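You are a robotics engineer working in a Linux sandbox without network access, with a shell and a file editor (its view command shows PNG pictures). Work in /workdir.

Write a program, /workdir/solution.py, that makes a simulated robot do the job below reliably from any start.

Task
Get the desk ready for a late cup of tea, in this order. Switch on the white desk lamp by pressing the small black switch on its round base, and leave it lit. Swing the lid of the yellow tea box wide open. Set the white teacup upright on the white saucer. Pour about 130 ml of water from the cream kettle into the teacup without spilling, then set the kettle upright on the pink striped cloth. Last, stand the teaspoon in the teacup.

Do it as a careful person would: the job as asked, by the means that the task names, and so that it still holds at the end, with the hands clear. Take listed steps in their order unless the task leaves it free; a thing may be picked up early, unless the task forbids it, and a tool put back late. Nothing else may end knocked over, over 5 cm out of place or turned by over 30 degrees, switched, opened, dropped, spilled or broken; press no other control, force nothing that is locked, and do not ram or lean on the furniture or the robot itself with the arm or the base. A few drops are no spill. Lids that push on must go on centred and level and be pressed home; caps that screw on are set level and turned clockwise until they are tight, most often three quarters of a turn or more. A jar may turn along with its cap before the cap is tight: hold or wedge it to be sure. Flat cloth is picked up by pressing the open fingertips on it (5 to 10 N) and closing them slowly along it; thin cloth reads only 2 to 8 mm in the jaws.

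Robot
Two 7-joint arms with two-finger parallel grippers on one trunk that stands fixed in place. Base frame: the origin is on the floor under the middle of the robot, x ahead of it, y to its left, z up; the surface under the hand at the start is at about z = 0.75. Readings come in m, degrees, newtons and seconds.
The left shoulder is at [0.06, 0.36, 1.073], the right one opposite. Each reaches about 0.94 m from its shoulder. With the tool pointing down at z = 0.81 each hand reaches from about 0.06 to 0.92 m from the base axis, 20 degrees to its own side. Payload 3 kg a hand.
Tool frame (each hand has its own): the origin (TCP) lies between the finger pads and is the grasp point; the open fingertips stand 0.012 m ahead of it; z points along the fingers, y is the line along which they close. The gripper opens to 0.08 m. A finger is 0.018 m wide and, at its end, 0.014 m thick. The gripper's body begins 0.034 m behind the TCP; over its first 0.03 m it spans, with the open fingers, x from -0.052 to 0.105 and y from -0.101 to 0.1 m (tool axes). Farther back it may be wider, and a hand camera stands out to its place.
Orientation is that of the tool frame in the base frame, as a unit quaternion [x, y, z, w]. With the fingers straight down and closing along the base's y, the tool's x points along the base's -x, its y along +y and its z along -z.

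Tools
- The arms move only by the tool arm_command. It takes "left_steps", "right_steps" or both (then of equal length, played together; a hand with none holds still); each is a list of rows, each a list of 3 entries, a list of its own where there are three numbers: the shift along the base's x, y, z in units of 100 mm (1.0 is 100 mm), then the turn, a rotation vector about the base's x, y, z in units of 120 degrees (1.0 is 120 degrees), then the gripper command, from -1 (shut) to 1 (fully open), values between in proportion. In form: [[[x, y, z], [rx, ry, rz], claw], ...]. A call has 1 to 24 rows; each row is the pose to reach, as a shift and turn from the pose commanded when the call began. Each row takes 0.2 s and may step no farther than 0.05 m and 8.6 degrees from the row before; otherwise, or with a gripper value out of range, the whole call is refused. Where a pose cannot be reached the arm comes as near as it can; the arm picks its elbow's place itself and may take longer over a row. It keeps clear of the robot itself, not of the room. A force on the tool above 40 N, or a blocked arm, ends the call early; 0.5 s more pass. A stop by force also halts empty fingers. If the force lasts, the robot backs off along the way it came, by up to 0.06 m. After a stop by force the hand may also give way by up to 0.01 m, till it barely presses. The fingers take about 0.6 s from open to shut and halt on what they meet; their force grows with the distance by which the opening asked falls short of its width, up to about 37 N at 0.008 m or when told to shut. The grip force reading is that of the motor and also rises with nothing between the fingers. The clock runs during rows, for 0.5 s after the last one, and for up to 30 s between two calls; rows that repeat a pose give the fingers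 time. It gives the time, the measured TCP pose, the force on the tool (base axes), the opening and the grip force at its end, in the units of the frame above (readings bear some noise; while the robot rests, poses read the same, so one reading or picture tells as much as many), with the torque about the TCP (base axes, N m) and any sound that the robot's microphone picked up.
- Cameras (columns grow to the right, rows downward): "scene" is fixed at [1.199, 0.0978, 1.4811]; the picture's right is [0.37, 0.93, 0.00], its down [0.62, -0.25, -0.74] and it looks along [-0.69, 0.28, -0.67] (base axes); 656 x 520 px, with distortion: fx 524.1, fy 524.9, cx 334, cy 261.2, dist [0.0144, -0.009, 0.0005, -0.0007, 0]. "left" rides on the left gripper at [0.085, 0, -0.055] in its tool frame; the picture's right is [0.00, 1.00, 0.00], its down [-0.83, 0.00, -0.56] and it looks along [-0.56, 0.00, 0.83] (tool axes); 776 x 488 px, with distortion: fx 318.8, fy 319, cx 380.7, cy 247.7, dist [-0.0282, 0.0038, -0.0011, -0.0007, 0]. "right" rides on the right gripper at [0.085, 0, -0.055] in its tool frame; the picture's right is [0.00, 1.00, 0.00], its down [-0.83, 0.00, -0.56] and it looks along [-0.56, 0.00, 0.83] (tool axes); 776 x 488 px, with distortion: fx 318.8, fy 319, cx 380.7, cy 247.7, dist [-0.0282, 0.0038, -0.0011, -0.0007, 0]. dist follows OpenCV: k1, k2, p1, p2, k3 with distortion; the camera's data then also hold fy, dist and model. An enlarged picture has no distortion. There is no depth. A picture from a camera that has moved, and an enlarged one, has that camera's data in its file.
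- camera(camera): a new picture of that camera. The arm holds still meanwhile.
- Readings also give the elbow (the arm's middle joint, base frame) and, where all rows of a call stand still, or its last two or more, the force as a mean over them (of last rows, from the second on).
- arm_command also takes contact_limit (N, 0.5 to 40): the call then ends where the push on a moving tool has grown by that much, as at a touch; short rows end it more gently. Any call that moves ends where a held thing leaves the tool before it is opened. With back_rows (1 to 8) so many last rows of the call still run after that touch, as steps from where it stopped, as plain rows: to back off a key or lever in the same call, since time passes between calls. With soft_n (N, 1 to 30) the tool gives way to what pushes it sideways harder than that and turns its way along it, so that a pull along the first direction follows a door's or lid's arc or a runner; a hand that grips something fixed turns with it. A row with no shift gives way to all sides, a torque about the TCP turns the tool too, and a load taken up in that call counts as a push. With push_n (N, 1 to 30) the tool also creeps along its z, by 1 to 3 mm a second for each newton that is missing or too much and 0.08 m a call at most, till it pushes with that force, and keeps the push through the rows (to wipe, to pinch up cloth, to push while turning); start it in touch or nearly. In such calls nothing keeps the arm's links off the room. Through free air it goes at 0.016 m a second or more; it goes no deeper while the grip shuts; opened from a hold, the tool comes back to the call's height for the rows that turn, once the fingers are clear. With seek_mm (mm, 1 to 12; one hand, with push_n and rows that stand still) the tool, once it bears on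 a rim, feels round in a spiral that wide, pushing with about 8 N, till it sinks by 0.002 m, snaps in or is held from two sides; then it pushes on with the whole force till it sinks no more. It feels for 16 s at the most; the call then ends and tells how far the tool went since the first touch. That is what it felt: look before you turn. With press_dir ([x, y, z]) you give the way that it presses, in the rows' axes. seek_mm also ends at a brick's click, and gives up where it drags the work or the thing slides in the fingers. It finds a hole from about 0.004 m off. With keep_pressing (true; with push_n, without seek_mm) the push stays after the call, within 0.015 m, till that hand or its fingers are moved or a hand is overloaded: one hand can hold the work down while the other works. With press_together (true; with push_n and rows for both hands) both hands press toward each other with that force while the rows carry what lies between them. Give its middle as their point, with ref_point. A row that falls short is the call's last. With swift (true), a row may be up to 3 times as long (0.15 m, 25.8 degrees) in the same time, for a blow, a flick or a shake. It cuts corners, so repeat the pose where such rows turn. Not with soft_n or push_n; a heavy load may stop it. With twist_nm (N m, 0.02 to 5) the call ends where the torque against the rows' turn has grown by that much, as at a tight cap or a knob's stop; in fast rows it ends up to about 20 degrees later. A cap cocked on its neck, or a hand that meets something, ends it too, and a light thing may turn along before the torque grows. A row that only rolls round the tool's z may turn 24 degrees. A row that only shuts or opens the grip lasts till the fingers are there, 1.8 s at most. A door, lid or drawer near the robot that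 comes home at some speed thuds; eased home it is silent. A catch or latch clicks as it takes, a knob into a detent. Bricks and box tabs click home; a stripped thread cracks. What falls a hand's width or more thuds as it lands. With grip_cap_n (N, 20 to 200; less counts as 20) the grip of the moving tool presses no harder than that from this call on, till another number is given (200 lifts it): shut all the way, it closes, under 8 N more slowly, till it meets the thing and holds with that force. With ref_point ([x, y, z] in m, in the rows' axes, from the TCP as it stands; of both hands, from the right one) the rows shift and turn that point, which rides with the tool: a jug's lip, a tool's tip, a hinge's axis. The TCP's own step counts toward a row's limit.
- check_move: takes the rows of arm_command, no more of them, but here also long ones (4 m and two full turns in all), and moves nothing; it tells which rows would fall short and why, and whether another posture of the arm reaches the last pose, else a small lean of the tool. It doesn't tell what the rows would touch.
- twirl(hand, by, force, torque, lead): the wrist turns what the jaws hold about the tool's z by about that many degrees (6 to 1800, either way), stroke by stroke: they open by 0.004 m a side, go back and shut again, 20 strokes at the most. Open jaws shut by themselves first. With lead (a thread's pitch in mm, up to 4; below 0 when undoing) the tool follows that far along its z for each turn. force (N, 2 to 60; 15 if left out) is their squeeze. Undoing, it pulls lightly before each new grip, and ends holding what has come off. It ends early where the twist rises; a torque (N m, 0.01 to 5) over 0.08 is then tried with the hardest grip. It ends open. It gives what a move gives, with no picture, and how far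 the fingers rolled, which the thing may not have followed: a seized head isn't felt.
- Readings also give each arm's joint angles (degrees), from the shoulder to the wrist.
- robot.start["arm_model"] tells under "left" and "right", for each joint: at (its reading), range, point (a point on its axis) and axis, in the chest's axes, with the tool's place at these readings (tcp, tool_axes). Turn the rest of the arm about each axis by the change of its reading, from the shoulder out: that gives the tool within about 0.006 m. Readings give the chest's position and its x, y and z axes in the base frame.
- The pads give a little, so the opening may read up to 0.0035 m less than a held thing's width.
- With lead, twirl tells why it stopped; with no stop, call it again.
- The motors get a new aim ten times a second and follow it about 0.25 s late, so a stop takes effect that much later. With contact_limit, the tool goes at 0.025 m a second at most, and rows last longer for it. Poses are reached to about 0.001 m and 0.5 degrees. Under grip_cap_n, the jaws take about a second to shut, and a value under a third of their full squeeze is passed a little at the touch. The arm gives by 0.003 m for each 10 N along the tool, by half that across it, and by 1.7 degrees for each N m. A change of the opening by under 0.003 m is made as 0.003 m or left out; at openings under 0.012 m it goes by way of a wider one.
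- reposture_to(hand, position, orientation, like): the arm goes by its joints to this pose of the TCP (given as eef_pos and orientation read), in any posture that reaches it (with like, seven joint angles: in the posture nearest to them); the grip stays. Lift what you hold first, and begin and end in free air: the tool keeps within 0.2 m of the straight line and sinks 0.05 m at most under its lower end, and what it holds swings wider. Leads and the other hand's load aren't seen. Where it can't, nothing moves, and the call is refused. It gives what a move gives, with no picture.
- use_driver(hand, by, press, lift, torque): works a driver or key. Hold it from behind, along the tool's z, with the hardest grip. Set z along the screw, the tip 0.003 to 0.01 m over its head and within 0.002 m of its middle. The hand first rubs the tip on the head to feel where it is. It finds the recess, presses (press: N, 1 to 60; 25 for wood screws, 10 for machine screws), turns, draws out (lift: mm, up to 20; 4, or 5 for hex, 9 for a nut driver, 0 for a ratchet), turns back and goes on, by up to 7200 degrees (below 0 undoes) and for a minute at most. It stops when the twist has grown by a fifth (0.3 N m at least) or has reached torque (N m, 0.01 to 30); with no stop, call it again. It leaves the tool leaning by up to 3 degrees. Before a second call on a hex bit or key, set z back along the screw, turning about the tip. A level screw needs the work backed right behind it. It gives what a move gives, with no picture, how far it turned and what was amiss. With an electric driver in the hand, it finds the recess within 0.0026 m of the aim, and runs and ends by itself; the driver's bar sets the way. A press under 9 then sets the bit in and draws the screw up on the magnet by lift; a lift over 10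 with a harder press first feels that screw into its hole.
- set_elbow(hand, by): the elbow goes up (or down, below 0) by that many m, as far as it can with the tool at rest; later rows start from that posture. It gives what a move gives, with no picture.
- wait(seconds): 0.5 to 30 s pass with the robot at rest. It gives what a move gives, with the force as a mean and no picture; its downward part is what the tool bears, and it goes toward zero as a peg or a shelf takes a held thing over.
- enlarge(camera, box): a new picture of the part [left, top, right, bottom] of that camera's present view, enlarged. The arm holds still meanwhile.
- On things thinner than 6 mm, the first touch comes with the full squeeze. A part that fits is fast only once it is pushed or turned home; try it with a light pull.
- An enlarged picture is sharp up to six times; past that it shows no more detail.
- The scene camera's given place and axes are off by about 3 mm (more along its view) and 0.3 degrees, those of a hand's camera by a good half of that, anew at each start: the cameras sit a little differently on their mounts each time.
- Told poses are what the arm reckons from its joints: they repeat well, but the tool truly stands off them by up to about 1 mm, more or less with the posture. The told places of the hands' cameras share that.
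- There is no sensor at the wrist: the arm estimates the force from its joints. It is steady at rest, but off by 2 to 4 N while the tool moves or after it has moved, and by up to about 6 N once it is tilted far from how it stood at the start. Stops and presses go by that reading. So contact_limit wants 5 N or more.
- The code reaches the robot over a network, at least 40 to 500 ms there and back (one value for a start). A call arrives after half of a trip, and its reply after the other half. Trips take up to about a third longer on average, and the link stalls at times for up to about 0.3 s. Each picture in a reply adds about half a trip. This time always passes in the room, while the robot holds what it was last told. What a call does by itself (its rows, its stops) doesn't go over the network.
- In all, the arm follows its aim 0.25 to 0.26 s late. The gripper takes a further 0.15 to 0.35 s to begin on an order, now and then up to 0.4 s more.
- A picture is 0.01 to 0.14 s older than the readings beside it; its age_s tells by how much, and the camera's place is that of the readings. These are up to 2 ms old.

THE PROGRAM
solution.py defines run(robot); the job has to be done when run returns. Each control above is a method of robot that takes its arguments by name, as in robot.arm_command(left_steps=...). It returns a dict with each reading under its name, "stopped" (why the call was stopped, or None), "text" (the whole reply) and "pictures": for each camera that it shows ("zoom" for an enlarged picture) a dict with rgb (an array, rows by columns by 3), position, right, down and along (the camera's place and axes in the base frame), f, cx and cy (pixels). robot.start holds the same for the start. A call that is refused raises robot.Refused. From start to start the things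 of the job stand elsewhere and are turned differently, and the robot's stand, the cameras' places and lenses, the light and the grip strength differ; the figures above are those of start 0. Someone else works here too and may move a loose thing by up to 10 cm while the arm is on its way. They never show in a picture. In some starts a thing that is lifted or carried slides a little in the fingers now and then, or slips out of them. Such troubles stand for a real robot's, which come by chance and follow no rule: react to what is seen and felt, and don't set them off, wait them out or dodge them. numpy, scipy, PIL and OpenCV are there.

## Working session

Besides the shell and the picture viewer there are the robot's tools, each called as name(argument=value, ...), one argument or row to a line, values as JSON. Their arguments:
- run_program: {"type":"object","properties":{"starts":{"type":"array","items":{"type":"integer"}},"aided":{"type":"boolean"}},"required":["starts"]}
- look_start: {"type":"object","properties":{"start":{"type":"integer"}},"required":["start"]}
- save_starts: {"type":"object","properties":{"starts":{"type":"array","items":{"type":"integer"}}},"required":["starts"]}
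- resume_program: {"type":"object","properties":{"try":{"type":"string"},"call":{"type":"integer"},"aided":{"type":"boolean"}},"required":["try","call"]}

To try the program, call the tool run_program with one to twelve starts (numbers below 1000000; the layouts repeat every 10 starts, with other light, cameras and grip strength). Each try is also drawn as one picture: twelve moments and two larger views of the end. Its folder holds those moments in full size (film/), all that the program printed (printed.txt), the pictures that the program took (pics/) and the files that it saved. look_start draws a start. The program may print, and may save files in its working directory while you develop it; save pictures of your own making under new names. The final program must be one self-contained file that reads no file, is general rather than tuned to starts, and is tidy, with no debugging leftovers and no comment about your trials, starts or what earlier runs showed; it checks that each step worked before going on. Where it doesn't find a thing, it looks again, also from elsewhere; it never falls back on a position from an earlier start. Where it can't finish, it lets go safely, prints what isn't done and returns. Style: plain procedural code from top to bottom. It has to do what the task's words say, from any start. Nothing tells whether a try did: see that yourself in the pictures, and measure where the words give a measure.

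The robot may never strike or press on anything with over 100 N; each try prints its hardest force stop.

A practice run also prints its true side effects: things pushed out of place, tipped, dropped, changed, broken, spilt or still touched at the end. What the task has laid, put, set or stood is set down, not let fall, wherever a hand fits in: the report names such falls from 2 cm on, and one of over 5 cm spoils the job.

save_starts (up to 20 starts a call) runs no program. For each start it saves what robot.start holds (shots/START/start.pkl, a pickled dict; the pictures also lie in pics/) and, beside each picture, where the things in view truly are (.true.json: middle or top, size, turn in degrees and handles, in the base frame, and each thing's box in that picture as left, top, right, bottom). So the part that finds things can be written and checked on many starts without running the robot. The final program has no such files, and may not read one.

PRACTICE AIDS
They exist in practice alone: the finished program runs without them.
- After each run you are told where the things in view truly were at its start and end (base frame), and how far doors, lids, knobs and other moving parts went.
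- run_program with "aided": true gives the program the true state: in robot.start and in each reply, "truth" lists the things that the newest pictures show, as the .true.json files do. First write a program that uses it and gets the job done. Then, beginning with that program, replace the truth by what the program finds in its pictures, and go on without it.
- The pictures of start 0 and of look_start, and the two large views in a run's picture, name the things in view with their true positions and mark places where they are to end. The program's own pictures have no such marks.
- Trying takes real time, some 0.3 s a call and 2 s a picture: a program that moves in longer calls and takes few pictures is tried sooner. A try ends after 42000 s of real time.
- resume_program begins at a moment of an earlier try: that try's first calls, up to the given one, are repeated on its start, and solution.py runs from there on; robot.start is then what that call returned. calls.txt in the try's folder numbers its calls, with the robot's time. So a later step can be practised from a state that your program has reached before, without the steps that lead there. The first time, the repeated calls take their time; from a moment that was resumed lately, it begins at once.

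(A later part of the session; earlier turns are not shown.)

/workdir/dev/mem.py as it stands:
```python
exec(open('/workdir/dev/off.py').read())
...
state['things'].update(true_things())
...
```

```bash
cd /workdir; cat dev/src/o_kettle.py dev/src/p_pour.py; cat dev/exp.sh; cat dev/weigh.py | head -60
```

```text
# ---------------------------------------------------------------- the kettle

# The fingers hold the full kettle only near its balance, so it is rocked on to its toe and
# carried tipped forward, well short of where it pours.
CARRY_TILT = np.radians(50)
CARRY_HEIGHT = 0.055
# The spout is held this high over the cup's foot and this far short of its middle.
SPOUT_HEIGHT = 0.071
SPOUT_BACK = 0.02


def kettle_grips():
    """Grips on the upright of the handle, well below its bend, from either side, closing in the handle's plane."""
    bar, grips = unit([-0.055, 0, 1]), []
    for side in (1, -1):
        for pitch, skew in np.radians([(0, 20), (0, 30), (15, 23), (30, 26)]):
            level = side * np.array([0, 1.0, 0]) * np.cos(skew) - np.cross([0, 1, 0], bar) * np.sin(skew)
            fingers = level * np.cos(pitch) - bar * np.sin(pitch)
            for camera_up in (1, -1) if pitch == 0 else (1,):
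                axes = tool_axes(fingers, camera_up * np.cross(level, bar))
                grips.append(dict(grip=(np.array([0.125, 0, 0.13]) - 0.002 * fingers, axes),
                                  cost=0.3 * pitch + (skew - 0.35) + 0.15 * (camera_up < 0)))
    return grips


def carry_stops(kettle, goal, turn, rise):
    """The kettle's poses from where it hangs until its toe is at goal, turned, and arching by rise."""
    toe, yaw = placed(TOE, kettle), yaw_of(kettle)
    return [tipped(TOE, toe + part * (goal - toe) + rise * min(1, 3 * part, 3 - 3 * part) * UP, yaw + part * turn, CARRY_TILT)
            for part in np.linspace(0, 1, 7)[1:]]


def pouring(yaw, tilt, clearance):
    """The kettle's pose with its spout over the cup, as low as the cup and the toe's clearance allow."""
    cup = state["things"]["cup"][0]
    over_toe = (spin([0, 1, 0], -tilt) @ (SPOUT - TOE))[2] + 0.008
    height = max(DESK + clearance + over_toe, cup[2] + SPOUT_HEIGHT)
    return tipped(SPOUT, np.r_[cup[:2], height] + SPOUT_BACK * heading(yaw), yaw, tilt)


def plan_kettle():
    return plan_lift(plan_grasp("kettle", kettle_grips(), ((0.1, 0.04), (0.06, 0), (0.03, 0))))


def plan_lift(plans):
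    def options(plan, kettle):
        toe, yaw, found = placed(TOE, kettle), yaw_of(kettle), []
        for turn in np.radians([0, -25, 25, -50, 50]):
            stops = [tipped(TOE, toe, yaw + turn * np.clip(1.5 * part - 0.3, 0, 1), CARRY_TILT * part)
                     for part in np.linspace(0, 1, 7)[1:]]
            found.append(dict(stops=stops + [raised(stops[-1], CARRY_HEIGHT)], cost=0.4 * abs(turn)))
        return found

    return (plan_rest if state["poured"] else plan_pour)(plan_carry(plans, "kettle", "lift", options, count=20))


def plan_pour(plans):
    def over(plan, kettle):
        found = []
        for turn in np.radians(np.arange(-200, 201, 20)):
            yaw = yaw_of(kettle) + turn
            goal = placed(TOE, pouring(yaw, CARRY_TILT, CARRY_HEIGHT))
            found += [dict(stops=carry_stops(kettle, goal, turn, rise), cost=0.05 * abs(turn) + 2 * rise) for rise in (0, 0.07)]
        return found

    def forward(plan, kettle):
        yaw = yaw_of(kettle)
        clearance = 0.014 if desk_is_bare(placed(ring(0.05, 0, 8, (0.17, 0)), standing(state["things"]["cup"][0], yaw))) else 0.044
        stops = [pouring(yaw, tilt, clearance) for tilt in np.linspace(CARRY_TILT, np.radians(75), 4)]
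        return [dict(stops=stops, clearance=clearance, cost=5 * clearance)]

    def back(plan, kettle):
        stops = [pouring(yaw_of(kettle), np.radians(84), plan["clearance"]), *plan["tip stops"][::-1], plan["over stops"][-1]]
        return [dict(stops=stops, cost=0.6 * screened(state["scene eye"], plan["hand"], plan["joints"][None], [kettle]))]

    plans = plan_carry(plans, "kettle", "over", over, count=100)
    plans = plan_carry(plans, "kettle", "tip", forward, count=60, touching=("cup",))
    return plan_rest(plan_carry(plans, "kettle", "back", back, count=20, touching=("cup",)))


def plan_rest(plans):
    cloth = state["things"]["cloth"][0] + 0.005 * UP

    def over(plan, kettle):
        found = []
        for turn in np.radians(np.arange(-160, 161, 20)):
            goal = placed(TOE, standing(cloth, yaw_of(kettle) + turn, CARRY_HEIGHT))
            handle = cloth + 0.11 * heading(yaw_of(kettle) + turn)
            crowding = sum(max(0, 0.25 - np.linalg.norm(handle - state["things"][name][0])) for name in ("spoon", "cup")
                           if name in state["things"])
            found += [dict(stops=carry_stops(kettle, goal, turn, rise), cost=0.05 * abs(turn) + 2 * (rise + crowding))
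                      for rise in (0, 0.07)]
        return found

    def landing(plan, kettle):
        toe = np.r_[placed(TOE, kettle)[:2], cloth[2]]
        return [dict(stops=[tipped(TOE, toe, yaw_of(kettle), tilt) for tilt in np.linspace(CARRY_TILT, 0, 6)])]

    plans = plan_carry(plan_carry(plans, "kettle", "rest", over, count=100), "kettle", "land", landing)
    return plan_release(plans, "kettle")


def plan_kettle_turn(least):
    """Plans that turn the kettle where it stands, by the top of its handle."""
    kettle, grips = state["things"]["kettle"], []
    for lean, roll, side in product(np.radians([0, 15, 30]), np.radians([0, -22, 22]), (1, -1)):
        axes = spin([1, 0, 0], roll) @ tool_axes([-np.sin(lean), 0, -np.cos(lean)], np.array([0, side, 0.0]))
        grips.append(dict(grip=(np.array([0.088, 0, 0.181]) - 0.002 * axes[:, 2], axes), cost=0.2 * lean + 0.4 * abs(roll)))
    goals = [standing(kettle[0], yaw_of(kettle) + turn) for turn in np.radians([35, -35, 65, -65, 95, -95, 125, -125, 160, -160])]

    def ways(pose, goal):
        turn = wrap(yaw_of(goal) - yaw_of(pose))
        return [dict(stops=[standing(goal[0], yaw_of(pose) + part * turn) for part in np.linspace(0, 1, 13)[1:]])]

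    return plan_shift("kettle", plan_grasp("kettle", grips, ((0.07, 0), (0.03, 0))), goals, ways, plan_kettle, least)


def lift_kettle():
    plan, follow_thing = grasp("kettle", plan_kettle, make_room(plan_kettle, "kettle", plan_kettle_turn, 0.45))
    state["free spots"].append(state["things"]["kettle"][0])
    carry(plan["hand"], *[follow_thing(stop) for stop in plan["lift stops"]], step=0.012, angle=0.045, rest=2)
    check_hold(plan["hand"])
    return plan["hand"]


def bring_kettle(hand, name, planner, leg):
    """Carry the kettle to the cup or the cloth. Gives the plan by which it got there."""
    for _ in range(6):
        survey(name)
        plan, place = best(planner(plan_held(hand)), f"bring the kettle to the {name}"), state["things"][name][0]
        if carry_watchfully(hand, plan[leg + " stops"], step=0.014, angle=0.06, rest=2):
            survey()
            if within(place, 0.015)(state["things"][name][0]):
                return plan
    raise Failed(f"the kettle could not be brought to the {name}")


def fill_cup(hand):
    plan = bring_kettle(hand, "cup", plan_pour, "over")
    if not stands_on("cup", "saucer", 0.02):
        raise Failed("the cup no longer stands on the saucer")
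    pour(hand, plan, *post_watcher(hand, plan))
    carry(hand, *plan["back stops"][-2:], step=0.01, angle=0.05)
    go_home(other_hand(hand))
    check_hold(hand)


def set_kettle_on_cloth(hand):
    landing = bring_kettle(hand, "cloth", plan_rest, "rest")["land stops"]
    carry(hand, raised(landing[0], 0.012), step=0.008, angle=0.03)
    lower(hand, landing[0], spare=0.012)
    toe, yaw = placed(TOE, held_pose(hand)), yaw_of(landing[0])
    carry(hand, *[tipped(TOE, toe, yaw, tilt) for tilt in np.linspace(CARRY_TILT, 0.05, 8)[1:]], step=0.012, angle=0.045)
    carry(hand, tipped(TOE, toe, yaw, 0), angle=0.015, rest=2)
    let_go(hand)
    look_closely("kettle", hand)
    go_home(hand)


def pour_and_rest():
    find("kettle", *(() if state["poured"] else ("cup", "cloth")))
    hand = lift_kettle()
    if not state["poured"]:
        fill_cup(hand)
    set_kettle_on_cloth(hand)


# ---------------------------------------------------------------- pouring

WATER = 130
# The inside of the cup: heights over its foot, and radii.
INSIDE = np.array([(4, 16), (7, 22), (10, 26.5), (20, 33.2), (30, 37), (45, 39.2), (62, 40.5)]) / 1000
HEIGHTS = np.arange(0.004, 0.06, 0.0005)
# The water line shows this much higher on the wall than the water's mean level.
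MENISCUS = 0.002


def millilitres(line):
    heights = np.linspace(INSIDE[0, 0], max(line - MENISCUS, INSIDE[0, 0] + 0.001), 60)
    return 1e6 * np.pi * np.mean(np.interp(heights, *INSIDE.T) ** 2) * (heights[-1] - heights[0])


def far_wall(eye, cup):
    """Points, by height and direction, on the cup's inside across from the eye, and which of them show over the rim."""
    across = np.array([heading(bearing(cup - eye) + turn) for turn in np.linspace(-1.2, 1.2, 30)])
    wall = cup + HEIGHTS[:, None, None] * UP + np.interp(HEIGHTS, *INSIDE.T)[:, None, None] * across
    rays = eye - wall
    at_rim = wall + rays * ((cup[2] + INSIDE[-1, 0] - wall[..., 2]) / rays[..., 2])[..., None]
    return wall, within(cup, 0.039)(at_rim) | (HEIGHTS > 0.05)[:, None]


def screened(eye, hand, track, kettles):
    """How much of the cup's far wall the arm in these postures and the kettle in these poses hide from the eye."""
    centres, radii = arm_balls(hand, track, load=np.zeros((0, 4)))
    balls = np.column_stack([centres.reshape(-1, 3), np.tile(radii, len(track))])
    wall = far_wall(eye, state["things"]["cup"][0])[0][45::16, ::2].reshape(-1, 3)
    return 1 - unhidden(eye, wall, balls, [(SHAPES["kettle"], pose) for pose in kettles], but=("cup", "kettle")).mean()


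def frame_cup(camera):
    """The part of the camera's picture that shows the cup, or None if the cup is not to be seen under the spout."""
    cup = state["things"]["cup"]
    box = box_round(look(camera), placed(np.vstack([ring(0.06, height, 12) for height in (0, 0.08)]), cup))
    try:
        return box if within(cup[0], 0.014)(watch_cup(camera, box, cup)[0][0]) else None
    except (Failed, state["robot"].Refused):
        return None


def post_watcher(hand, plan):
    """Find a camera that sees into the cup past the pouring kettle: the scene's, or else the free hand's.

    Gives the camera and the part of its picture that is to be watched.
    """
    free, cup = other_hand(hand), state["things"]["cup"][0]
    track = follow(hand, posture(hand)[None], [[pose_of(hand), *plan["tip"], plan["back"][0]]])[0][0, ::-3]
    centres, radii = arm_balls(hand, track)

    def hidden(eye):
        return screened(eye, hand, track[:3], [plan["tip stops"][-2], plan["back stops"][0]])

    def cost(eye):
        return 2 * hidden(eye) + np.linalg.norm(eye - cup) + abs(unit(eye - cup)[2] - 0.75)

    box = frame_cup("scene") if hidden(state["scene eye"]) < 0.25 else None
    if box:
        return "scene", box
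    eyes = [cup + distance * (np.cos(rise) * heading(turn) + np.sin(rise) * UP)
            for distance, rise, turn in product((0.3, 0.42, 0.54, 0.66), np.radians([40, 52, 63]), np.radians(range(0, 360, 20)))]
    eyes = [eye for eye in eyes if np.linalg.norm(eye - state[free]["points"][0]) < 0.85 and hidden(eye) < 0.35]
    tried = []
    for post in lookouts(free, sorted(eyes, key=cost)[:60], cup + 0.04 * UP, cost)[:30] if eyes else ():
        own_centres, own_radii = arm_balls(free, post["first"][None])
        if (len(tried) < 4 and ball_gap(own_centres, own_radii, centres, radii).min() > 0.03
                and not any(within(place, 0.1)(post["pose"][0]) for place in tried)):
            tried.append(post["pose"][0])
            if find_route(free, post["first"]):
                travel(free, post["first"])
                box = frame_cup(free)
                if box:
                    return free, box
    go_home(free)
    box = frame_cup("scene") if hidden(state["scene eye"]) < 0.6 else None
    if not box:
        raise Failed("no camera sees into the cup")
    return "scene", box


def watch_cup(camera, box, cup):
    """Where an enlarged picture shows the cup, and how much water. The wall looks bluer below the water line."""
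    view = enlarged(camera, box)
    for shift in (0.001, 0.004, 0.008, 0.012):
        sighting = settled([view], "cup", cup, shift, 0.03)
        if sighting["match"] > 0.5:
            break
    else:
        raise Failed("the cup is not to be seen under the spout")
    cup = sighting["poses"][0]
    wall, shown = far_wall(view["eye"], cup[0])
    shown &= in_sight(view, wall.reshape(-1, 3), but=("cup",)).reshape(shown.shape)
    warm = cv2.remap(view["tones"], pixels(view, wall).astype(np.float32), None, cv2.INTER_LINEAR) @ [0, 1, -1]
    shown = shown[6:] & shown[:-6]
    steps = (np.clip(warm[6:] - warm[:-6], -0.15, 0.15) * shown).sum(axis=1) / np.maximum(shown.sum(axis=1), 8)
    if steps.max() < 0.035:
        return cup, 0.0
    weights = np.maximum(steps - 0.4 * steps.max(), 0) * (np.abs(np.arange(len(steps)) - steps.argmax()) < 12)
    return cup, millilitres(np.average(HEIGHTS[3:-3], weights=weights))


def tip_kettle(hand, axes, clearance, rest=0):
    """Turn the tool to these axes, and keep the spout over the cup however the kettle now sits in the fingers."""
    kettle = joined((np.zeros(3), axes), inverse(state[hand]["grip"]))
    wanted = pouring(yaw_of(kettle), np.arctan2(kettle[1][2, 0], kettle[1][2, 2]), clearance)
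    move(hand, (placed(SPOUT, wanted) - placed(SPOUT, kettle), axes), step=0.025, angle=0.11, rest=rest)


def pour(hand, plan, camera, box):
    """Tip the kettle little by little while the camera watches the water rise, then top up if need be."""
    yaw, clearance, grip, cup = yaw_of(plan["over stops"][-1]), plan["clearance"], state[hand]["grip"], state["things"]["cup"]
    cup, amount = watch_cup(camera, box, cup)

    def tip(degrees, rest=0):
        tip_kettle(hand, pouring(yaw, np.radians(degrees), clearance)[1] @ grip[1], clearance, rest)

    tilt = 53.0
    for _ in range(3):
        if amount > WATER - 12:
            break
        times, amounts = [], []
        try:
            while True:
                tip(tilt)
                times.append(state["readings"]["clock"])
                cup, seen = watch_cup(camera, box, cup)
                amount = seen or amount
                amounts.append(amount)
                period = np.median(np.diff(times)) if len(times) > 1 else 2
                flow = max(0, np.polyfit(np.subtract(times, times[0])[-3:], amounts[-3:], 1)[0]) if len(times) > 2 else 4
                lacking = WATER - amount - flow * 0.7 * period
                if lacking < 1 + flow * period / 2:
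                    break
                if len(times) % 4 == 2 and lacking > 40:
                    check_hold(hand)
                if not amount:
                    tilt += np.interp(tilt, [58, 66], [3, 1])
                elif seen:
                    tilt += np.clip(0.13 * (np.clip(lacking / 4, 4.5, 12) - flow), 0, 1)
                if tilt > 92 or len(times) > 70:
                    raise Failed("too little water comes out of the kettle")
        finally:
            tip(max(tilt - 12, np.degrees(CARRY_TILT)), rest=6)
        cup, seen = watch_cup(camera, box, cup)
        amount = seen or amount
    if amount < WATER - 20:
        raise Failed(f"the cup holds {amount:.0f} ml only")
    state["poured"] = amount
#!/bin/bash
# exp.sh extra.py.. : solution.py = sources + dev logging + extras
cd /workdir; cat dev/src/[a-z]_*.py dev/truth.py dev/trace.py "$@" > solution.py; python3 -m py_compile solution.py
def read_scale(tag):
    c=(np.array(TR['scale power key']['centre'])+TR['scale tare key']['centre'])/2
    note(state['robot'].wait(seconds=2))
    for cam in ('scene','right'):
        v=look(cam)
        try: state['robot'].enlarge(camera=cam,box=box_round(v,c+ring(0.06,0,8)))
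        except Exception as e: log('no zoom',e)
    log('SCALE',tag,len(DUMP))
def weigh_cup(back):
    key=np.array(TR['scale power key']['centre']); mid=(key+TR['scale tare key']['centre'])/2; c=np.array(TR['desk scale']['centre'])
    pan=c+0.022*unit((c-mid)*[1,1,0]); hand='right'
    def power():
        ch=[dict(pose=(key+0.09*UP,a),aim=(key-a@[0,0,0.012],a)) for a in [tool_axes(-UP,heading(t)) for t in np.radians(range(0,360,30))]]
        p=extend(open_plans(ch,hands=(hand,),opening=0),'p',lambda p:[dict(way=[p['aim']])],floor=None,opening=0)[0]
        set_jaws(hand,0); travel(hand,p['first']); move(hand,raised(p['aim'],0.012)); glide(hand,raised(p['aim'],-0.012),step=0.0015,contact_limit=9); move(hand,raised(p['aim'],0.09)); go_home(hand)
    if not state.get('on'): power(); state['on']=True
    read_scale('bare'); saucer=state['things']['saucer']
    def shift(goal,z):
        state['things']['saucer']=standing(goal,0); state['things']['cup']=true_things()['cup']; lift=state['things']['cup'][0][2]-DESK
        plan=best(plan_cup_way(plan_cup_grasp()),'x'); h=plan['hand']; set_jaws(h,0.03); travel(h,plan['first']); move(h,plan['aim'],step=0.008); set_jaws(h,0)
        g=plan['grip']; state[h].update(holds='cup',grip=g,load=load_of('cup',g),trail=[])
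        S=[raised(s,0.025) for s in plan['over stops']]; carry(h,*S,step=0.008,angle=0.04); carry(h,standing(goal,yaw_of(S[-1]),z+0.012),step=0.004); lower(h,standing(goal,yaw_of(S[-1]),z)); let_go(h); go_home(h)
        state['things']['saucer']=saucer; look('scene'); state['things']['cup']=true_things()['cup']
    shift(pan,0.018); read_scale('cup')
    c=true_things()['cup']; box=box_round(look('scene'),placed(np.vstack([ring(0.06,h,12) for h in (0,0.08)]),c)); log('LEVEL on scale',[round(watch_cup('scene',box,c)[1]) for _ in range(2)])
_run2=run
def run(robot):
    if not WEIGH(robot): return _run2(robot)
    if EMPTY:
        begin(robot); weigh_cup(False); return
    STEPS.pop(); _run2(robot); weigh_cup(False)
```

```bash
cd /workdir; python3 - <<'E'
import glob
from PIL import Image, ImageDraw
d='runs/046_start86376'
fs=[f for f in sorted(glob.glob(d+'/pics/*_zoom.png')) if 120<int(f.split('/')[-1][:3])<190]
W=300
cols=6
rows=(len(fs)+cols-1)//cols
m=Image.new('RGB',(cols*W,rows*W))
for i,f in enumerate(fs):
    im=Image.open(f).convert('RGB'); im.thumbnail((W,W))
    ImageDraw.Draw(im).text((4,4),f.split('/')[-1],fill=(255,0,0))
    m.paste(im,((i%cols)*W,(i//cols)*W))
m.save('/tmp/pour86376.png')
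E
```

```text
(no output)
```

View /tmp/pour86376.png

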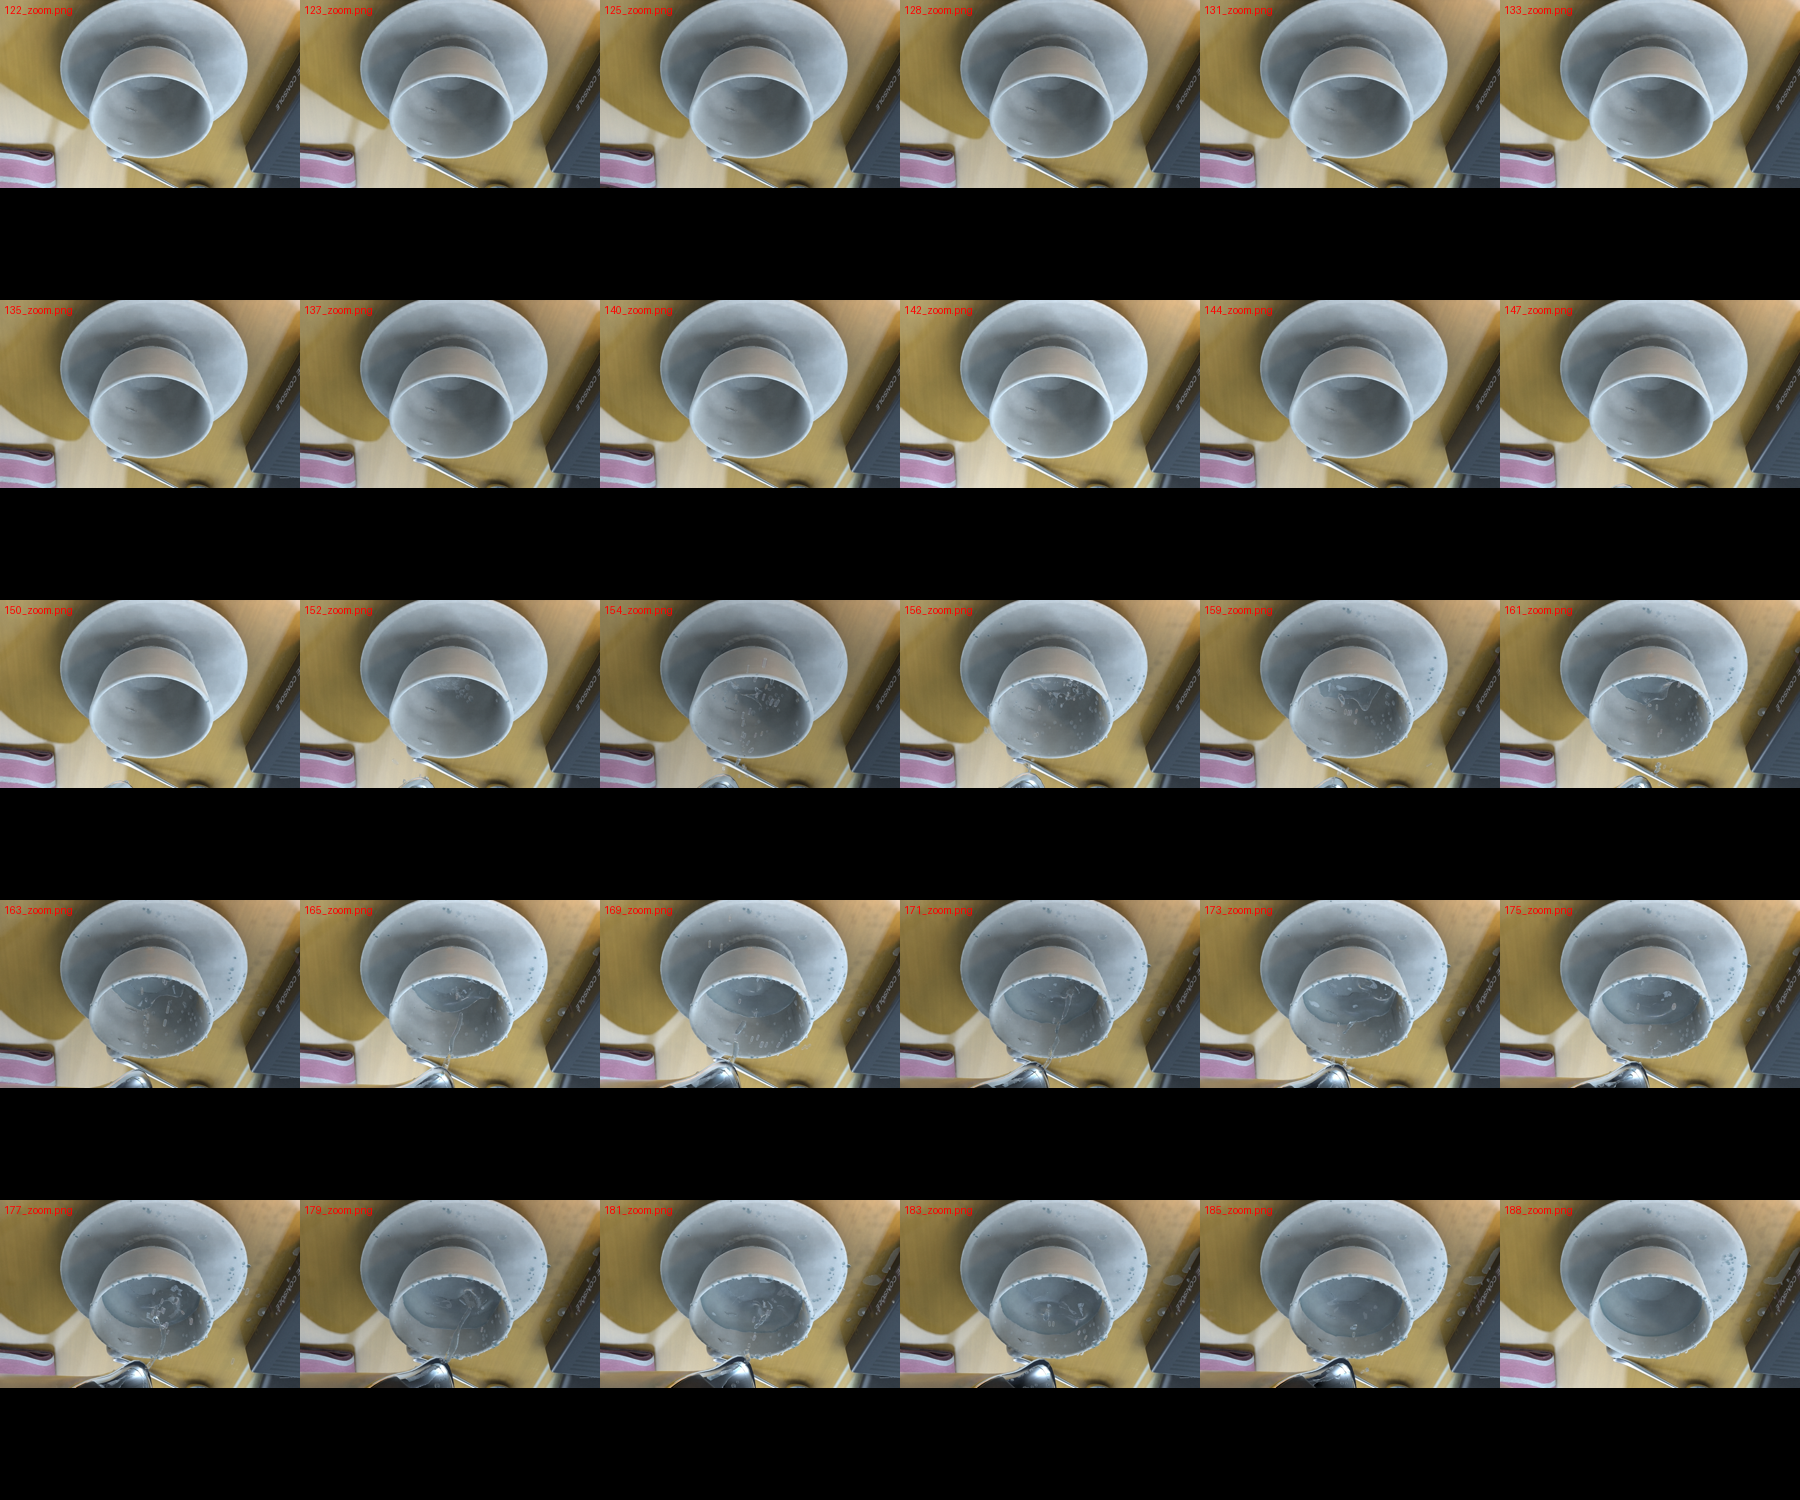

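```bash
cd /workdir; python3 - <<'E'
import glob
from PIL import Image, ImageDraw
d='runs/046_start86376/pics/'
ns=[152,154,156,159,161,173,177,179,181]
ims=[Image.open(f'{d}{n}_zoom.png').convert('RGB') for n in ns]
W,H=660,415
m=Image.new('RGB',(3*W,3*H))
for i,im in enumerate(ims):
    im=im.resize((W,H),Image.LANCZOS); ImageDraw.Draw(im).text((4,4),str(ns[i]),fill=(255,0,0))
    m.paste(im,((i%3)*W,(i//3)*H))
m.save('/tmp/pour86376b.png')
ims=[Image.open(f'{d}{n}_right.png').convert('RGB') for n in (157,167)]
m=Image.new('RGB',(2*ims[0].width,ims[0].height))
for i,im in enumerate(ims): m.paste(im,(i*im.width,0))
m.save('/tmp/pour86376c.png')
E
grep -n "^SPOUT\|^TOE" solution.py; sed -n 1128,1140p solution.py; sed -n 1360,1392p solution.py
```

```text
565:SPOUT = np.array([-0.079, 0, 0.196])
566:TOE = np.array([-0.071, 0, 0])
1638:SPOUT_HEIGHT = 0.071
1639:SPOUT_BACK = 0.02
def look_at_load(hand):
    """See how the thing sits in the fingers. Tells whether it has slipped so far that its way must be planned anew."""
    arm, view, thought = state[hand], look(hand), held_pose(hand)
    name, grip = arm["holds"], arm["grip"]
    poses = [fit([view], name, thought, size * SLIPS[name], grip, rounds=12) for size in (0.5, 0.5, 1, 1, 2, 2, 3)]
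    poses = [fit([view], name, pose, 0.3 * SLIPS[name], grip, rounds=8) for pose in poses]
    (match, _, _), pose = max(((likeness(view, name, pose), pose) for pose in poses), key=lambda pair: pair[0][2])
    if match > 0.6 and (name == "kettle" or not near(pose, thought, 0.005, 0.08)):
        arm["grip"] = joined(inverse(pose), pose_of(hand))
        arm["load"] = load_of(name, arm["grip"])
    return not near(held_pose(hand), thought, 0.016, 0.17)


def is_pinched(hand):
    least, most = WIDTHS[state[hand]["holds"]]
    return least < reading(hand, "width") < most


def check_hold(hand):
    """Make sure that the thing is still between the pads. Tells whether it sits there as before."""
    name = state[hand]["holds"]
    if not is_pinched(hand):
        raise Failed(f"the {name} slipped off the pads")
    return name not in SLIPS or not look_at_load(hand)


def held_pose(hand):
    return joined(pose_of(hand), inverse(state[hand]["grip"]))


def carry(hand, *poses, **options):
    """Take what the hand holds through these poses of its own, on a way that has to be free."""
    state[hand]["trail"] += through([held_pose(hand), *poses])
    move(hand, *[joined(pose, state[hand]["grip"]) for pose in poses], **options)


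def carry_watchfully(hand, stops, **options):
    """Carry in stages, with a check of the hold after each. Tells whether it got through without a slip."""
    way = through([held_pose(hand), *stops], 0.02, 0.12)
    for stage in np.array_split(np.arange(len(way)), (len(way) + 4) // 5):
        carry(hand, *way[stage[0]:stage[-1] + 1], **options)
        if not check_hold(hand):
            return False
    return True
```

View /tmp/pour86376b.png

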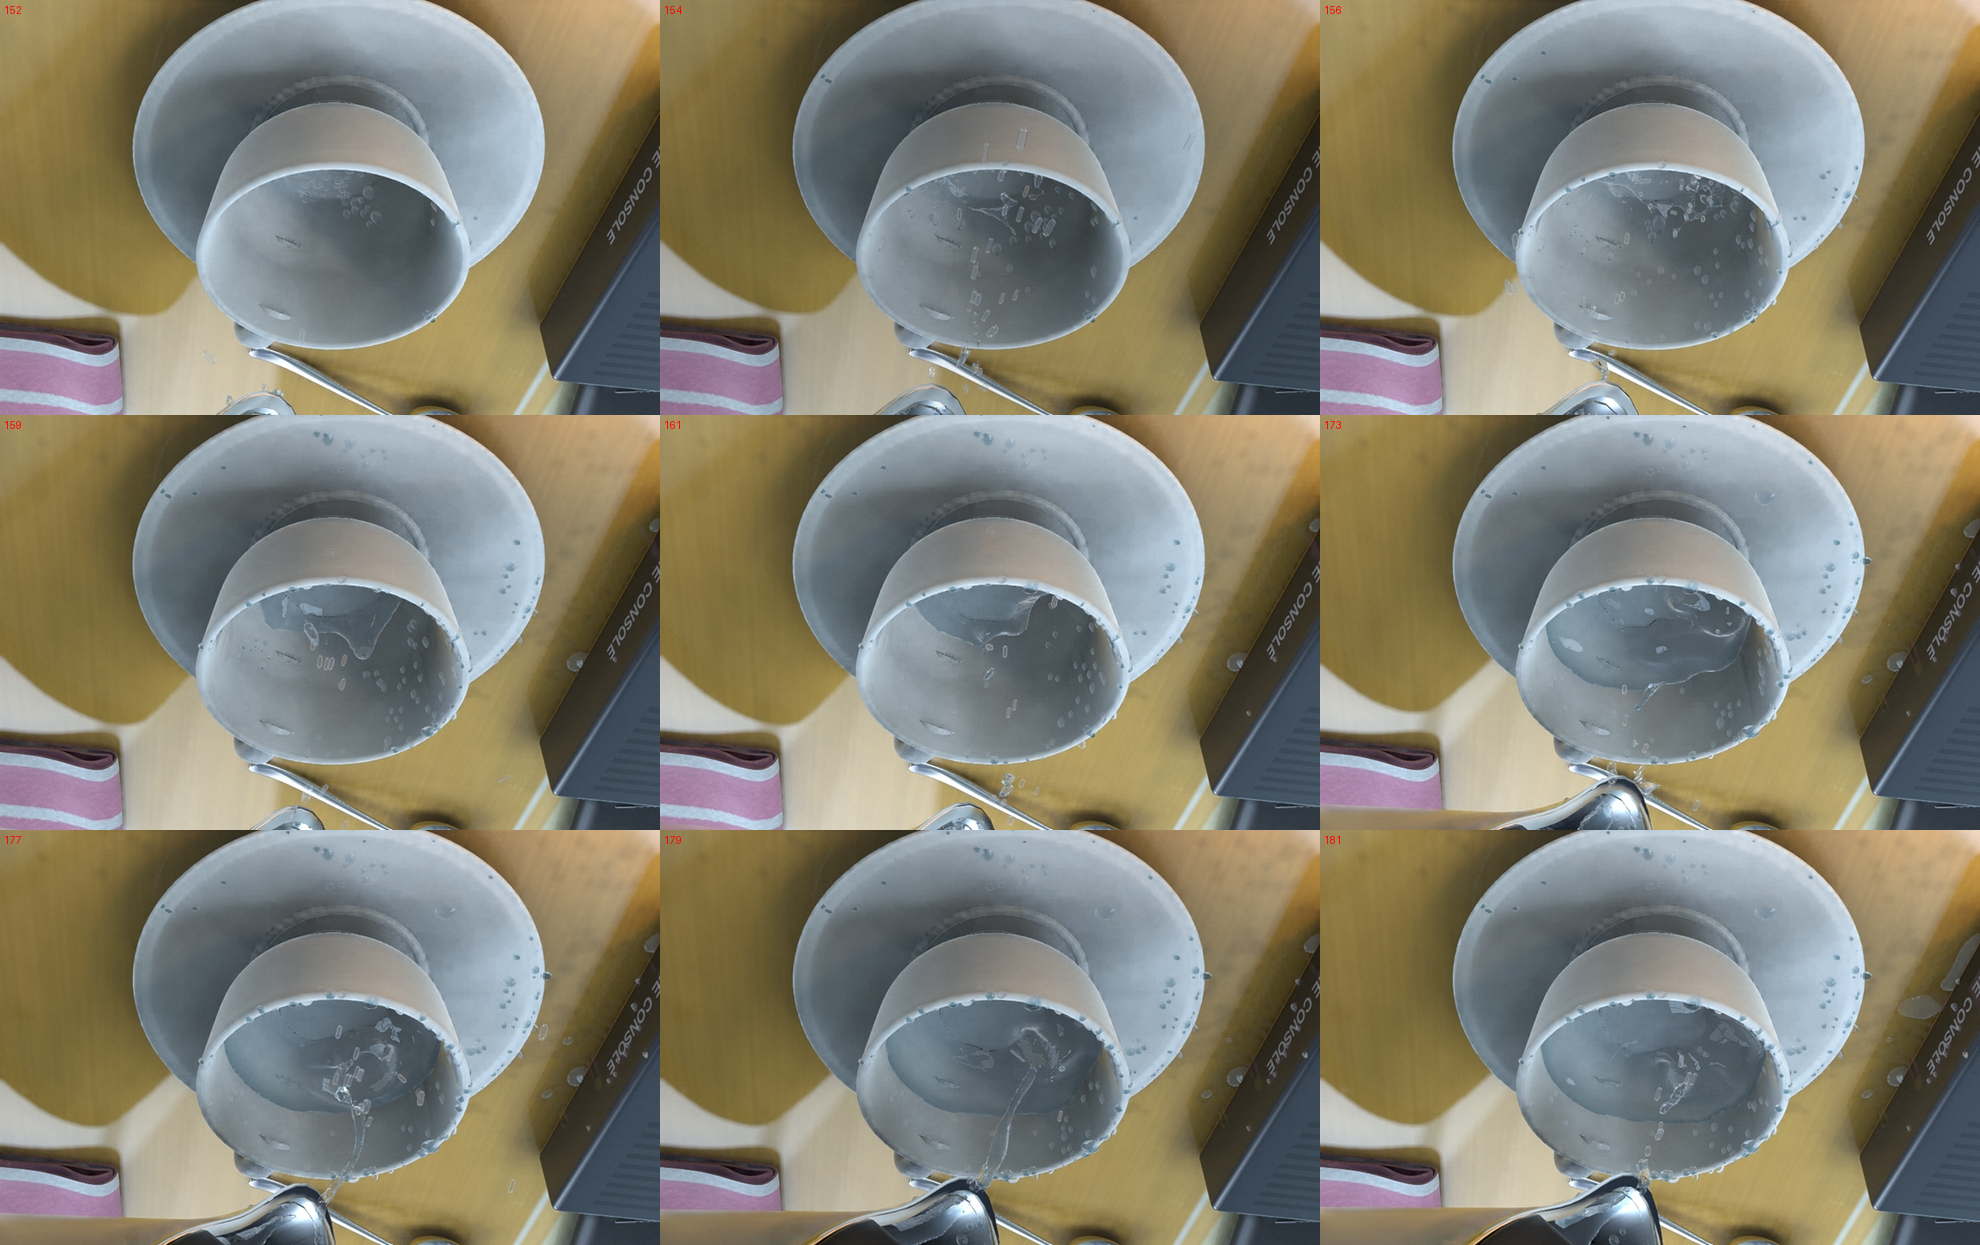

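View /tmp/pour86376c.png

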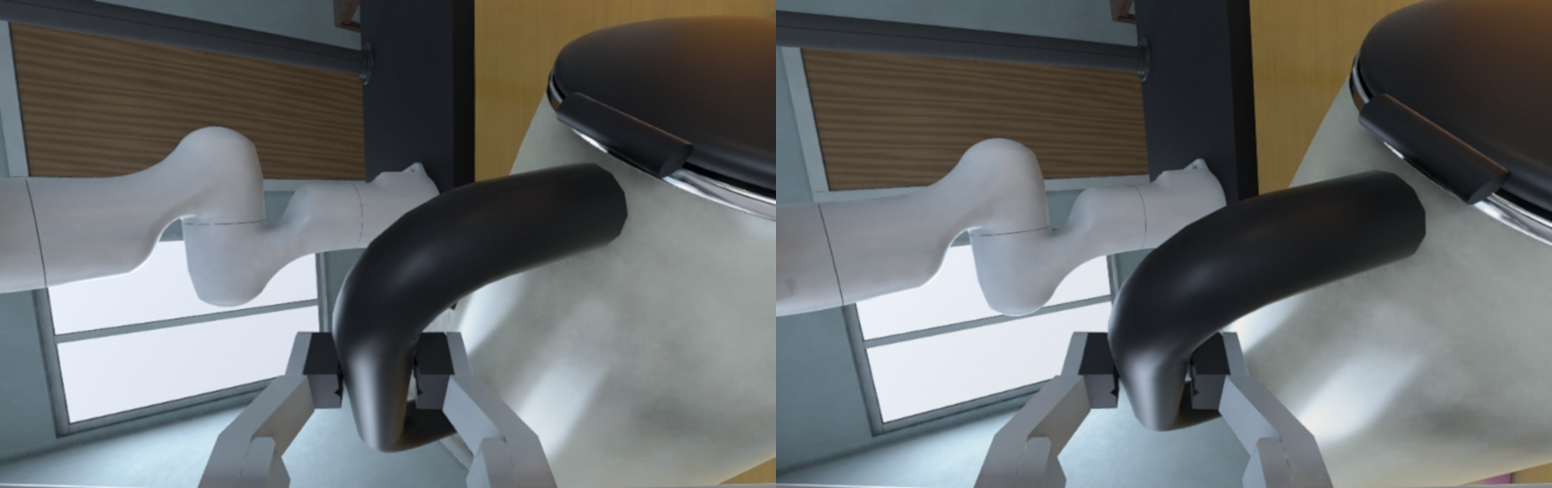

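```bash
cd /workdir; for n in $(ls runs | cut -c1-3 | sort -u); do f=$(ls runs/${n}_*/solution.py | head -1); echo "$n $(ls -d runs/${n}_* | wc -l) $(grep -h "^SPOUT_BACK\|^SPOUT_HEIGHT" $f | tr '\n' ' ') $(grep -h 'lacking / 4\|clip(lacking' $f | sed 's/^ *//' | head -1)"; done; cat dev/mem.py; cat dev/trace.py; sed -n 1141,1149p solution.py; sed -n 2100,2160p solution.py
```

```text
002 1  
003 1  
004 1  
005 1  
006 1  
007 1  
008 1  
009 1  
010 1  
011 1  
012 1  
013 1  
014 1  
015 1  
016 1  
017 1  
018 1  
019 1  
020 1  
021 1  
022 1  
023 1  
026 1  
027 1  
028 9  
029 10  
030 10 SPOUT_HEIGHT = 0.071 SPOUT_BACK = 0.016  tilt += np.clip(0.13 * (np.clip(lacking / 4, 4.5, 12) - flow), 0, 1)
031 1  
032 10 SPOUT_HEIGHT = 0.071 SPOUT_BACK = 0.016  tilt += np.clip(0.13 * (np.clip(lacking / 4, 4.5, 12) - flow), 0, 1)
033 1  
034 1 SPOUT_HEIGHT = 0.071 SPOUT_BACK = 0.016  tilt += np.clip(0.13 * (np.clip(lacking / 4, 4.5, 12) - flow), 0, 1)
035 1 SPOUT_HEIGHT = 0.071 SPOUT_BACK = 0.016  tilt += np.clip(0.13 * (np.clip(lacking / 4, 4.5, 12) - flow), 0, 1)
036 1 SPOUT_HEIGHT = 0.071 SPOUT_BACK = 0.016  tilt += np.clip(0.13 * (np.clip(lacking / 4, 4.5, 12) - flow), 0, 1)
037 1 SPOUT_HEIGHT = 0.071 SPOUT_BACK = 0.02  tilt += np.clip(0.13 * (np.clip(lacking / 4, 4.5, 12) - flow), 0, 1)
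038 1 SPOUT_HEIGHT = 0.071 SPOUT_BACK = 0.02  tilt += np.clip(0.13 * (np.clip(lacking / 4, 4.5, 12) - flow), 0, 1)
039 10 SPOUT_HEIGHT = 0.071 SPOUT_BACK = 0.02  tilt += np.clip(0.13 * (np.clip(lacking / 4, 4.5, 12) - flow), 0, 1)
040 1 SPOUT_HEIGHT = 0.071 SPOUT_BACK = 0.02  tilt += np.clip(0.13 * (np.clip(lacking / 4, 4.5, 12) - flow), 0, 1)
041 1  
042 4 SPOUT_HEIGHT = 0.071 SPOUT_BACK = 0.02  tilt += np.clip(0.13 * (np.clip(lacking / 4, 4.5, 12) - flow), 0, 1)
043 3 SPOUT_HEIGHT = 0.071 SPOUT_BACK = 0.02  tilt += np.clip(0.13 * (np.clip(lacking / 4, 4.5, 12) - flow), 0, 1)
044 10 SPOUT_HEIGHT = 0.071 SPOUT_BACK = 0.02  tilt += np.clip(0.13 * (np.clip(lacking / 4, 4.5, 12) - flow), 0, 1)
045 10 SPOUT_HEIGHT = 0.071 SPOUT_BACK = 0.02  tilt += np.clip(0.13 * (np.clip(lacking / 4, 4.5, 12) - flow), 0, 1)
046 10 SPOUT_HEIGHT = 0.071 SPOUT_BACK = 0.02  tilt += np.clip(0.13 * (np.clip(lacking / 4, 4.5, 12) - flow), 0, 1)
exec(open('/workdir/dev/off.py').read())
import resource
r=load_start(31); rss('loaded'); state['things']={}
for k in range(2):
    t=time.time(); take_stock([view_of(p,c) for c,p in r.start['pictures'].items()]); rss('stock %.1fs'%(time.time()-t))
state['things'].update(true_things())
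plan_kettle(); rss('kettle')
plan_cup_way(plan_cup_grasp()); rss('cup')
# ---- dev only: logging against the truth
import pickle,sys,os
T0=time.time(); DUMP=[]
def log(*a):
    with open('log.txt','a') as f: print('[%.0f/%.0f]'%(state['readings']['clock'],time.time()-T0),*a,file=f)
FULL={'cup':'teacup','kettle':'kettle','spoon':'teaspoon'}
def snapshot(cam,tag):
    DUMP.append(dict(cam=cam,tag=tag,truth=dict(TR),lid=state['lid open'],things=dict(state['things']),
        arms={h:dict(q=posture(h),pose=pose_of(h),width=float(reading(h,'width')),holds=state[h]['holds'],grip=state[h].get('grip'),mount=state[h]['mount']) for h in HANDS}))
    pickle.dump(DUMP,open('dump.pkl','wb'))
def look(camera):
    r=note(state['robot'].camera(camera=camera)); f=sys._getframe(1)
    snapshot(camera,(f.f_back if f.f_code.co_name[0]=='<' else f).f_code.co_name+' '+str(f.f_locals.get('name','')))
    return view_of(r['pictures'][camera],camera)
def off(name):
    T=true_things()
    if name not in T or name not in state['things']: return np.zeros(3)
    p,t=state['things'][name],T[name]
    return np.r_[1000*(p[0]-t[0])[:2],np.degrees(wrap(yaw_of(p)-yaw_of(t)))*(name not in('saucer','cloth'))].round().astype(int)
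def wrapped(name,after=None,before=None):
    f=globals()[name]
    def g(*a,**k):
        if before: before(*a,**k)
        r=f(*a,**k)
        if after: after(r,*a,**k)
        return r
    globals()[name]=g
LAST={}
wrapped('likeliest',lambda r,*a: LAST.update(r))
def _loc(r,views,name,thorough):
    e=off(name)
    if (thorough and not r) or np.hypot(*e[:2])>10 or abs(e[2])>20: log('   locate',name,'thorough' if thorough else '',r,e,'m %.2f s %.2f'%(LAST.get('match',0),LAST.get('seen',0)))
wrapped('locate',_loc)
wrapped('look_closely',lambda r,name,hand: log('  close',name,'' if r else 'MISS',off(name),'m %.2f s %.2f'%(LAST['match'],LAST['seen'])))
def _load(r,hand):
    n=state[hand]['holds']; p=held_pose(hand); t=TR.get(FULL[n])
    if t:
        e=np.r_[1000*(placed({'cup':[0.013,0,0.031],'kettle':[0.031,0,0.098],'spoon':[0,0,0.007]}[n],p)-t['centre']),np.degrees(np.arccos(p[1][2,2].clip(-1,1)))-t['tilt']].round().astype(int)
        if n!='spoon' and (not r or abs(e).max()>4): log('  load',n,'' if r else 'SLIPPED',e,'w %.4f'%reading(hand,'width'))
wrapped('check_hold',_load)
wrapped('seek',lambda r,name: log('  SEEK',name,r))
wrapped('best',lambda p,plans,what: log('  plan',what,p['hand'],'ease %.2f cost %.2f'%(p['ease'],p['cost']),*(['nudge %.0f'%np.degrees(yaw_of(p['nudge']))] if 'nudge' in p else []),*(['clear',p['clearance']] if 'clearance' in p else [])))
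wrapped('lid_angle',lambda r,hand: log('  lid %.0f'%np.degrees(r),TR.get('tea box lid',{}).get('now')))
wrapped('spoon_stands',lambda r,*a: log('  spoon stands',r,TR.get('teaspoon',{}).get('tilt')))
wrapped('post_watcher',lambda r,hand,plan: log('  watcher',r[0],'dist %.2f el %.0f'%tuple(f(d) for d in [(placed(CAMERA_PLACE,pose_of(r[0])) if r[0] in HANDS else state['scene eye'])-state['things']['cup'][0]] for f in (np.linalg.norm,lambda d:np.degrees(np.arcsin(unit(d)[2])))),'cup',off('cup'),'scene shift',(1000*(np.array(state['scene eyes'] or [state['scene eye']])-state['scene eye']))[:,:2].round().astype(int).tolist()))
wrapped('frame_cup',lambda r,camera: r or log('  NO FRAME',camera))
wrapped('grasp',lambda r,name,*a: log('  grasped',name,'w %.4f'%reading(r[0]['hand'],'width')))
def _play(s,hand,poses,**o):
    extra=[l for l in state['readings']['text'].split('\n') if not l.startswith(('left_','right_','chest','clock','stops so','hardest')) and 'joints allow' not in l]
    if extra: log('     ',sys._getframe(3).f_code.co_name,[e[:46] for e in extra],'F',reading(hand,'force'),'off',(1000*(pose_of(hand)[0]-poses[-1][0])).round(),*([np.degrees(posture(hand)).round()] if 'blocked' in str(s) else []))
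wrapped('play',_play)
_print=print
def print(*a,**k):
    if 'file' not in k: log('PRINT',*a)
    _print(*a,**k)
def _step(words,work):
    def g(): log(words.upper()); work()
    return g
STEPS=[(w,d,_step(w,f)) for w,d,f in STEPS]
WATCH=[]; TILT=[0]
wrapped('tip_kettle',lambda r,hand,axes,clearance,rest=0: TILT.__setitem__(0,np.degrees(np.arccos(held_pose(hand)[1][2,2]))))
def _watch(r,camera,box,cup):
    WATCH.append(dict(t=state['readings']['clock'],tilt=TILT[0],true_tilt=TR['kettle'].get('tilt'),ml=r[1],cup=r[0],camera=camera,truth={k:TR[k] for k in ('kettle','teacup')})); pickle.dump(WATCH,open('watch.pkl','wb'))
wrapped('watch_cup',_watch)
def _poured(r,*a): log('  POUR',' '.join('%.0f:%.1f/%.0f'%(w['t']-WATCH[0]['t'],w['tilt'],w['ml']) for w in WATCH))
wrapped('pour',_poured)
_run=run
def run(robot):
    _run(robot)
    try:
        c=true_things()['cup']; v=look('scene'); q=pixels(v,placed(np.vstack([ring(0.11,h,12) for h in (0,0.06)]),c))
        robot.enlarge(camera='scene',box=[int(x) for x in (*q.min(0),*q.max(0))])
        q=pixels(v,placed(np.vstack([ring(0.06,h,12) for h in (0,0.08)]),c)); log('FINAL ml %.0f'%watch_cup('scene',[int(x) for x in (*q.min(0),*q.max(0))],c)[1])
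    except Exception as e: log('final look failed',e)
wrapped('magnified',lambda r,views,name,s: log('   zoom',(1000*(r['pose'][0]-true_things().get(name,UNMOVED)[0])[:2]).round(),'%.2f -> %.2f s %.2f'%(s['match'],r['match'],r['seen'])))
def desk_is_bare(points):
    """Whether each of these points of the desk shows as plain wood in one of the latest views."""
    if len(points) == 0:
        return True
    points = np.array(points)
    wood = [in_sight(view, points) * look_up(view, 1, points[None], DIRECTIONS + WOOD)[0] for view in state["views"]]
    return bool((np.max(wood, axis=0) > 0.5).all())




def begin(robot):
    """Learn the arms and cameras, and get a first idea of where the things stand."""
    state.clear()
    SHAPES["box"] = box_shape(0)
    state.update({"robot": robot, "random": np.random.default_rng(0), "doubt": 0, "things": {}, "exact": {},
                  "misses": {name: [] for name in THINGS}, "free spots": [], "lid open": False, "lid angle": 0, "poured": 0,
                  "spoon stands": False, "scene eyes": [], "scene eye": np.array(robot.start["pictures"]["scene"]["position"])})
    learn_arms(note(robot.start))
    for hand in HANDS:
        learn_mount(view_of(robot.start["pictures"][hand], hand))
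    take_stock([view_of(picture, camera) for camera, picture in robot.start["pictures"].items()])


def clear_hands():
    """Put down what is held and take both hands out of the way, the free one first."""
    for hand in sorted(HANDS, key=lambda hand: bool(state[hand]["holds"])):
        try:
            withdraw(hand)
        except Exception as trouble:
            print(f"The {hand} hand could not be taken clear: {trouble}.")


def try_to(words, work, *arguments):
    """Do a piece of work. Whatever goes wrong, say so and leave the hands empty and clear."""
    try:
        work(*arguments)
    except Exception as trouble:
        print(f"Trouble while trying to {words}: {trouble}.")
        clear_hands()


def run(robot):
    begin(robot)
    clear_hands()
    state["things"].clear()
    try_to("look round", survey)
    for name in THINGS:
        if name not in state["things"]:
            try_to(f"find the {name}", seek, name)
    attempts = {words: 0 for words, _, _ in STEPS}
    while True:
        undone = [(words, work) for words, is_done, work in STEPS if not is_done()]
        if not undone or attempts[undone[0][0]] == ATTEMPTS:
            break
        words, work = undone[0]
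        state.update(attempt=attempts[words], doubt=0.15 * attempts[words])
        attempts[words] += 1
        try_to(words, work)
        try_to("look round", survey)
    if undone:
        print("Not done: " + "; ".join(words for words, _ in undone) + ".")
    else:
        print(f"The desk is ready; the cup holds about {state['poured']:.0f} ml.")
```

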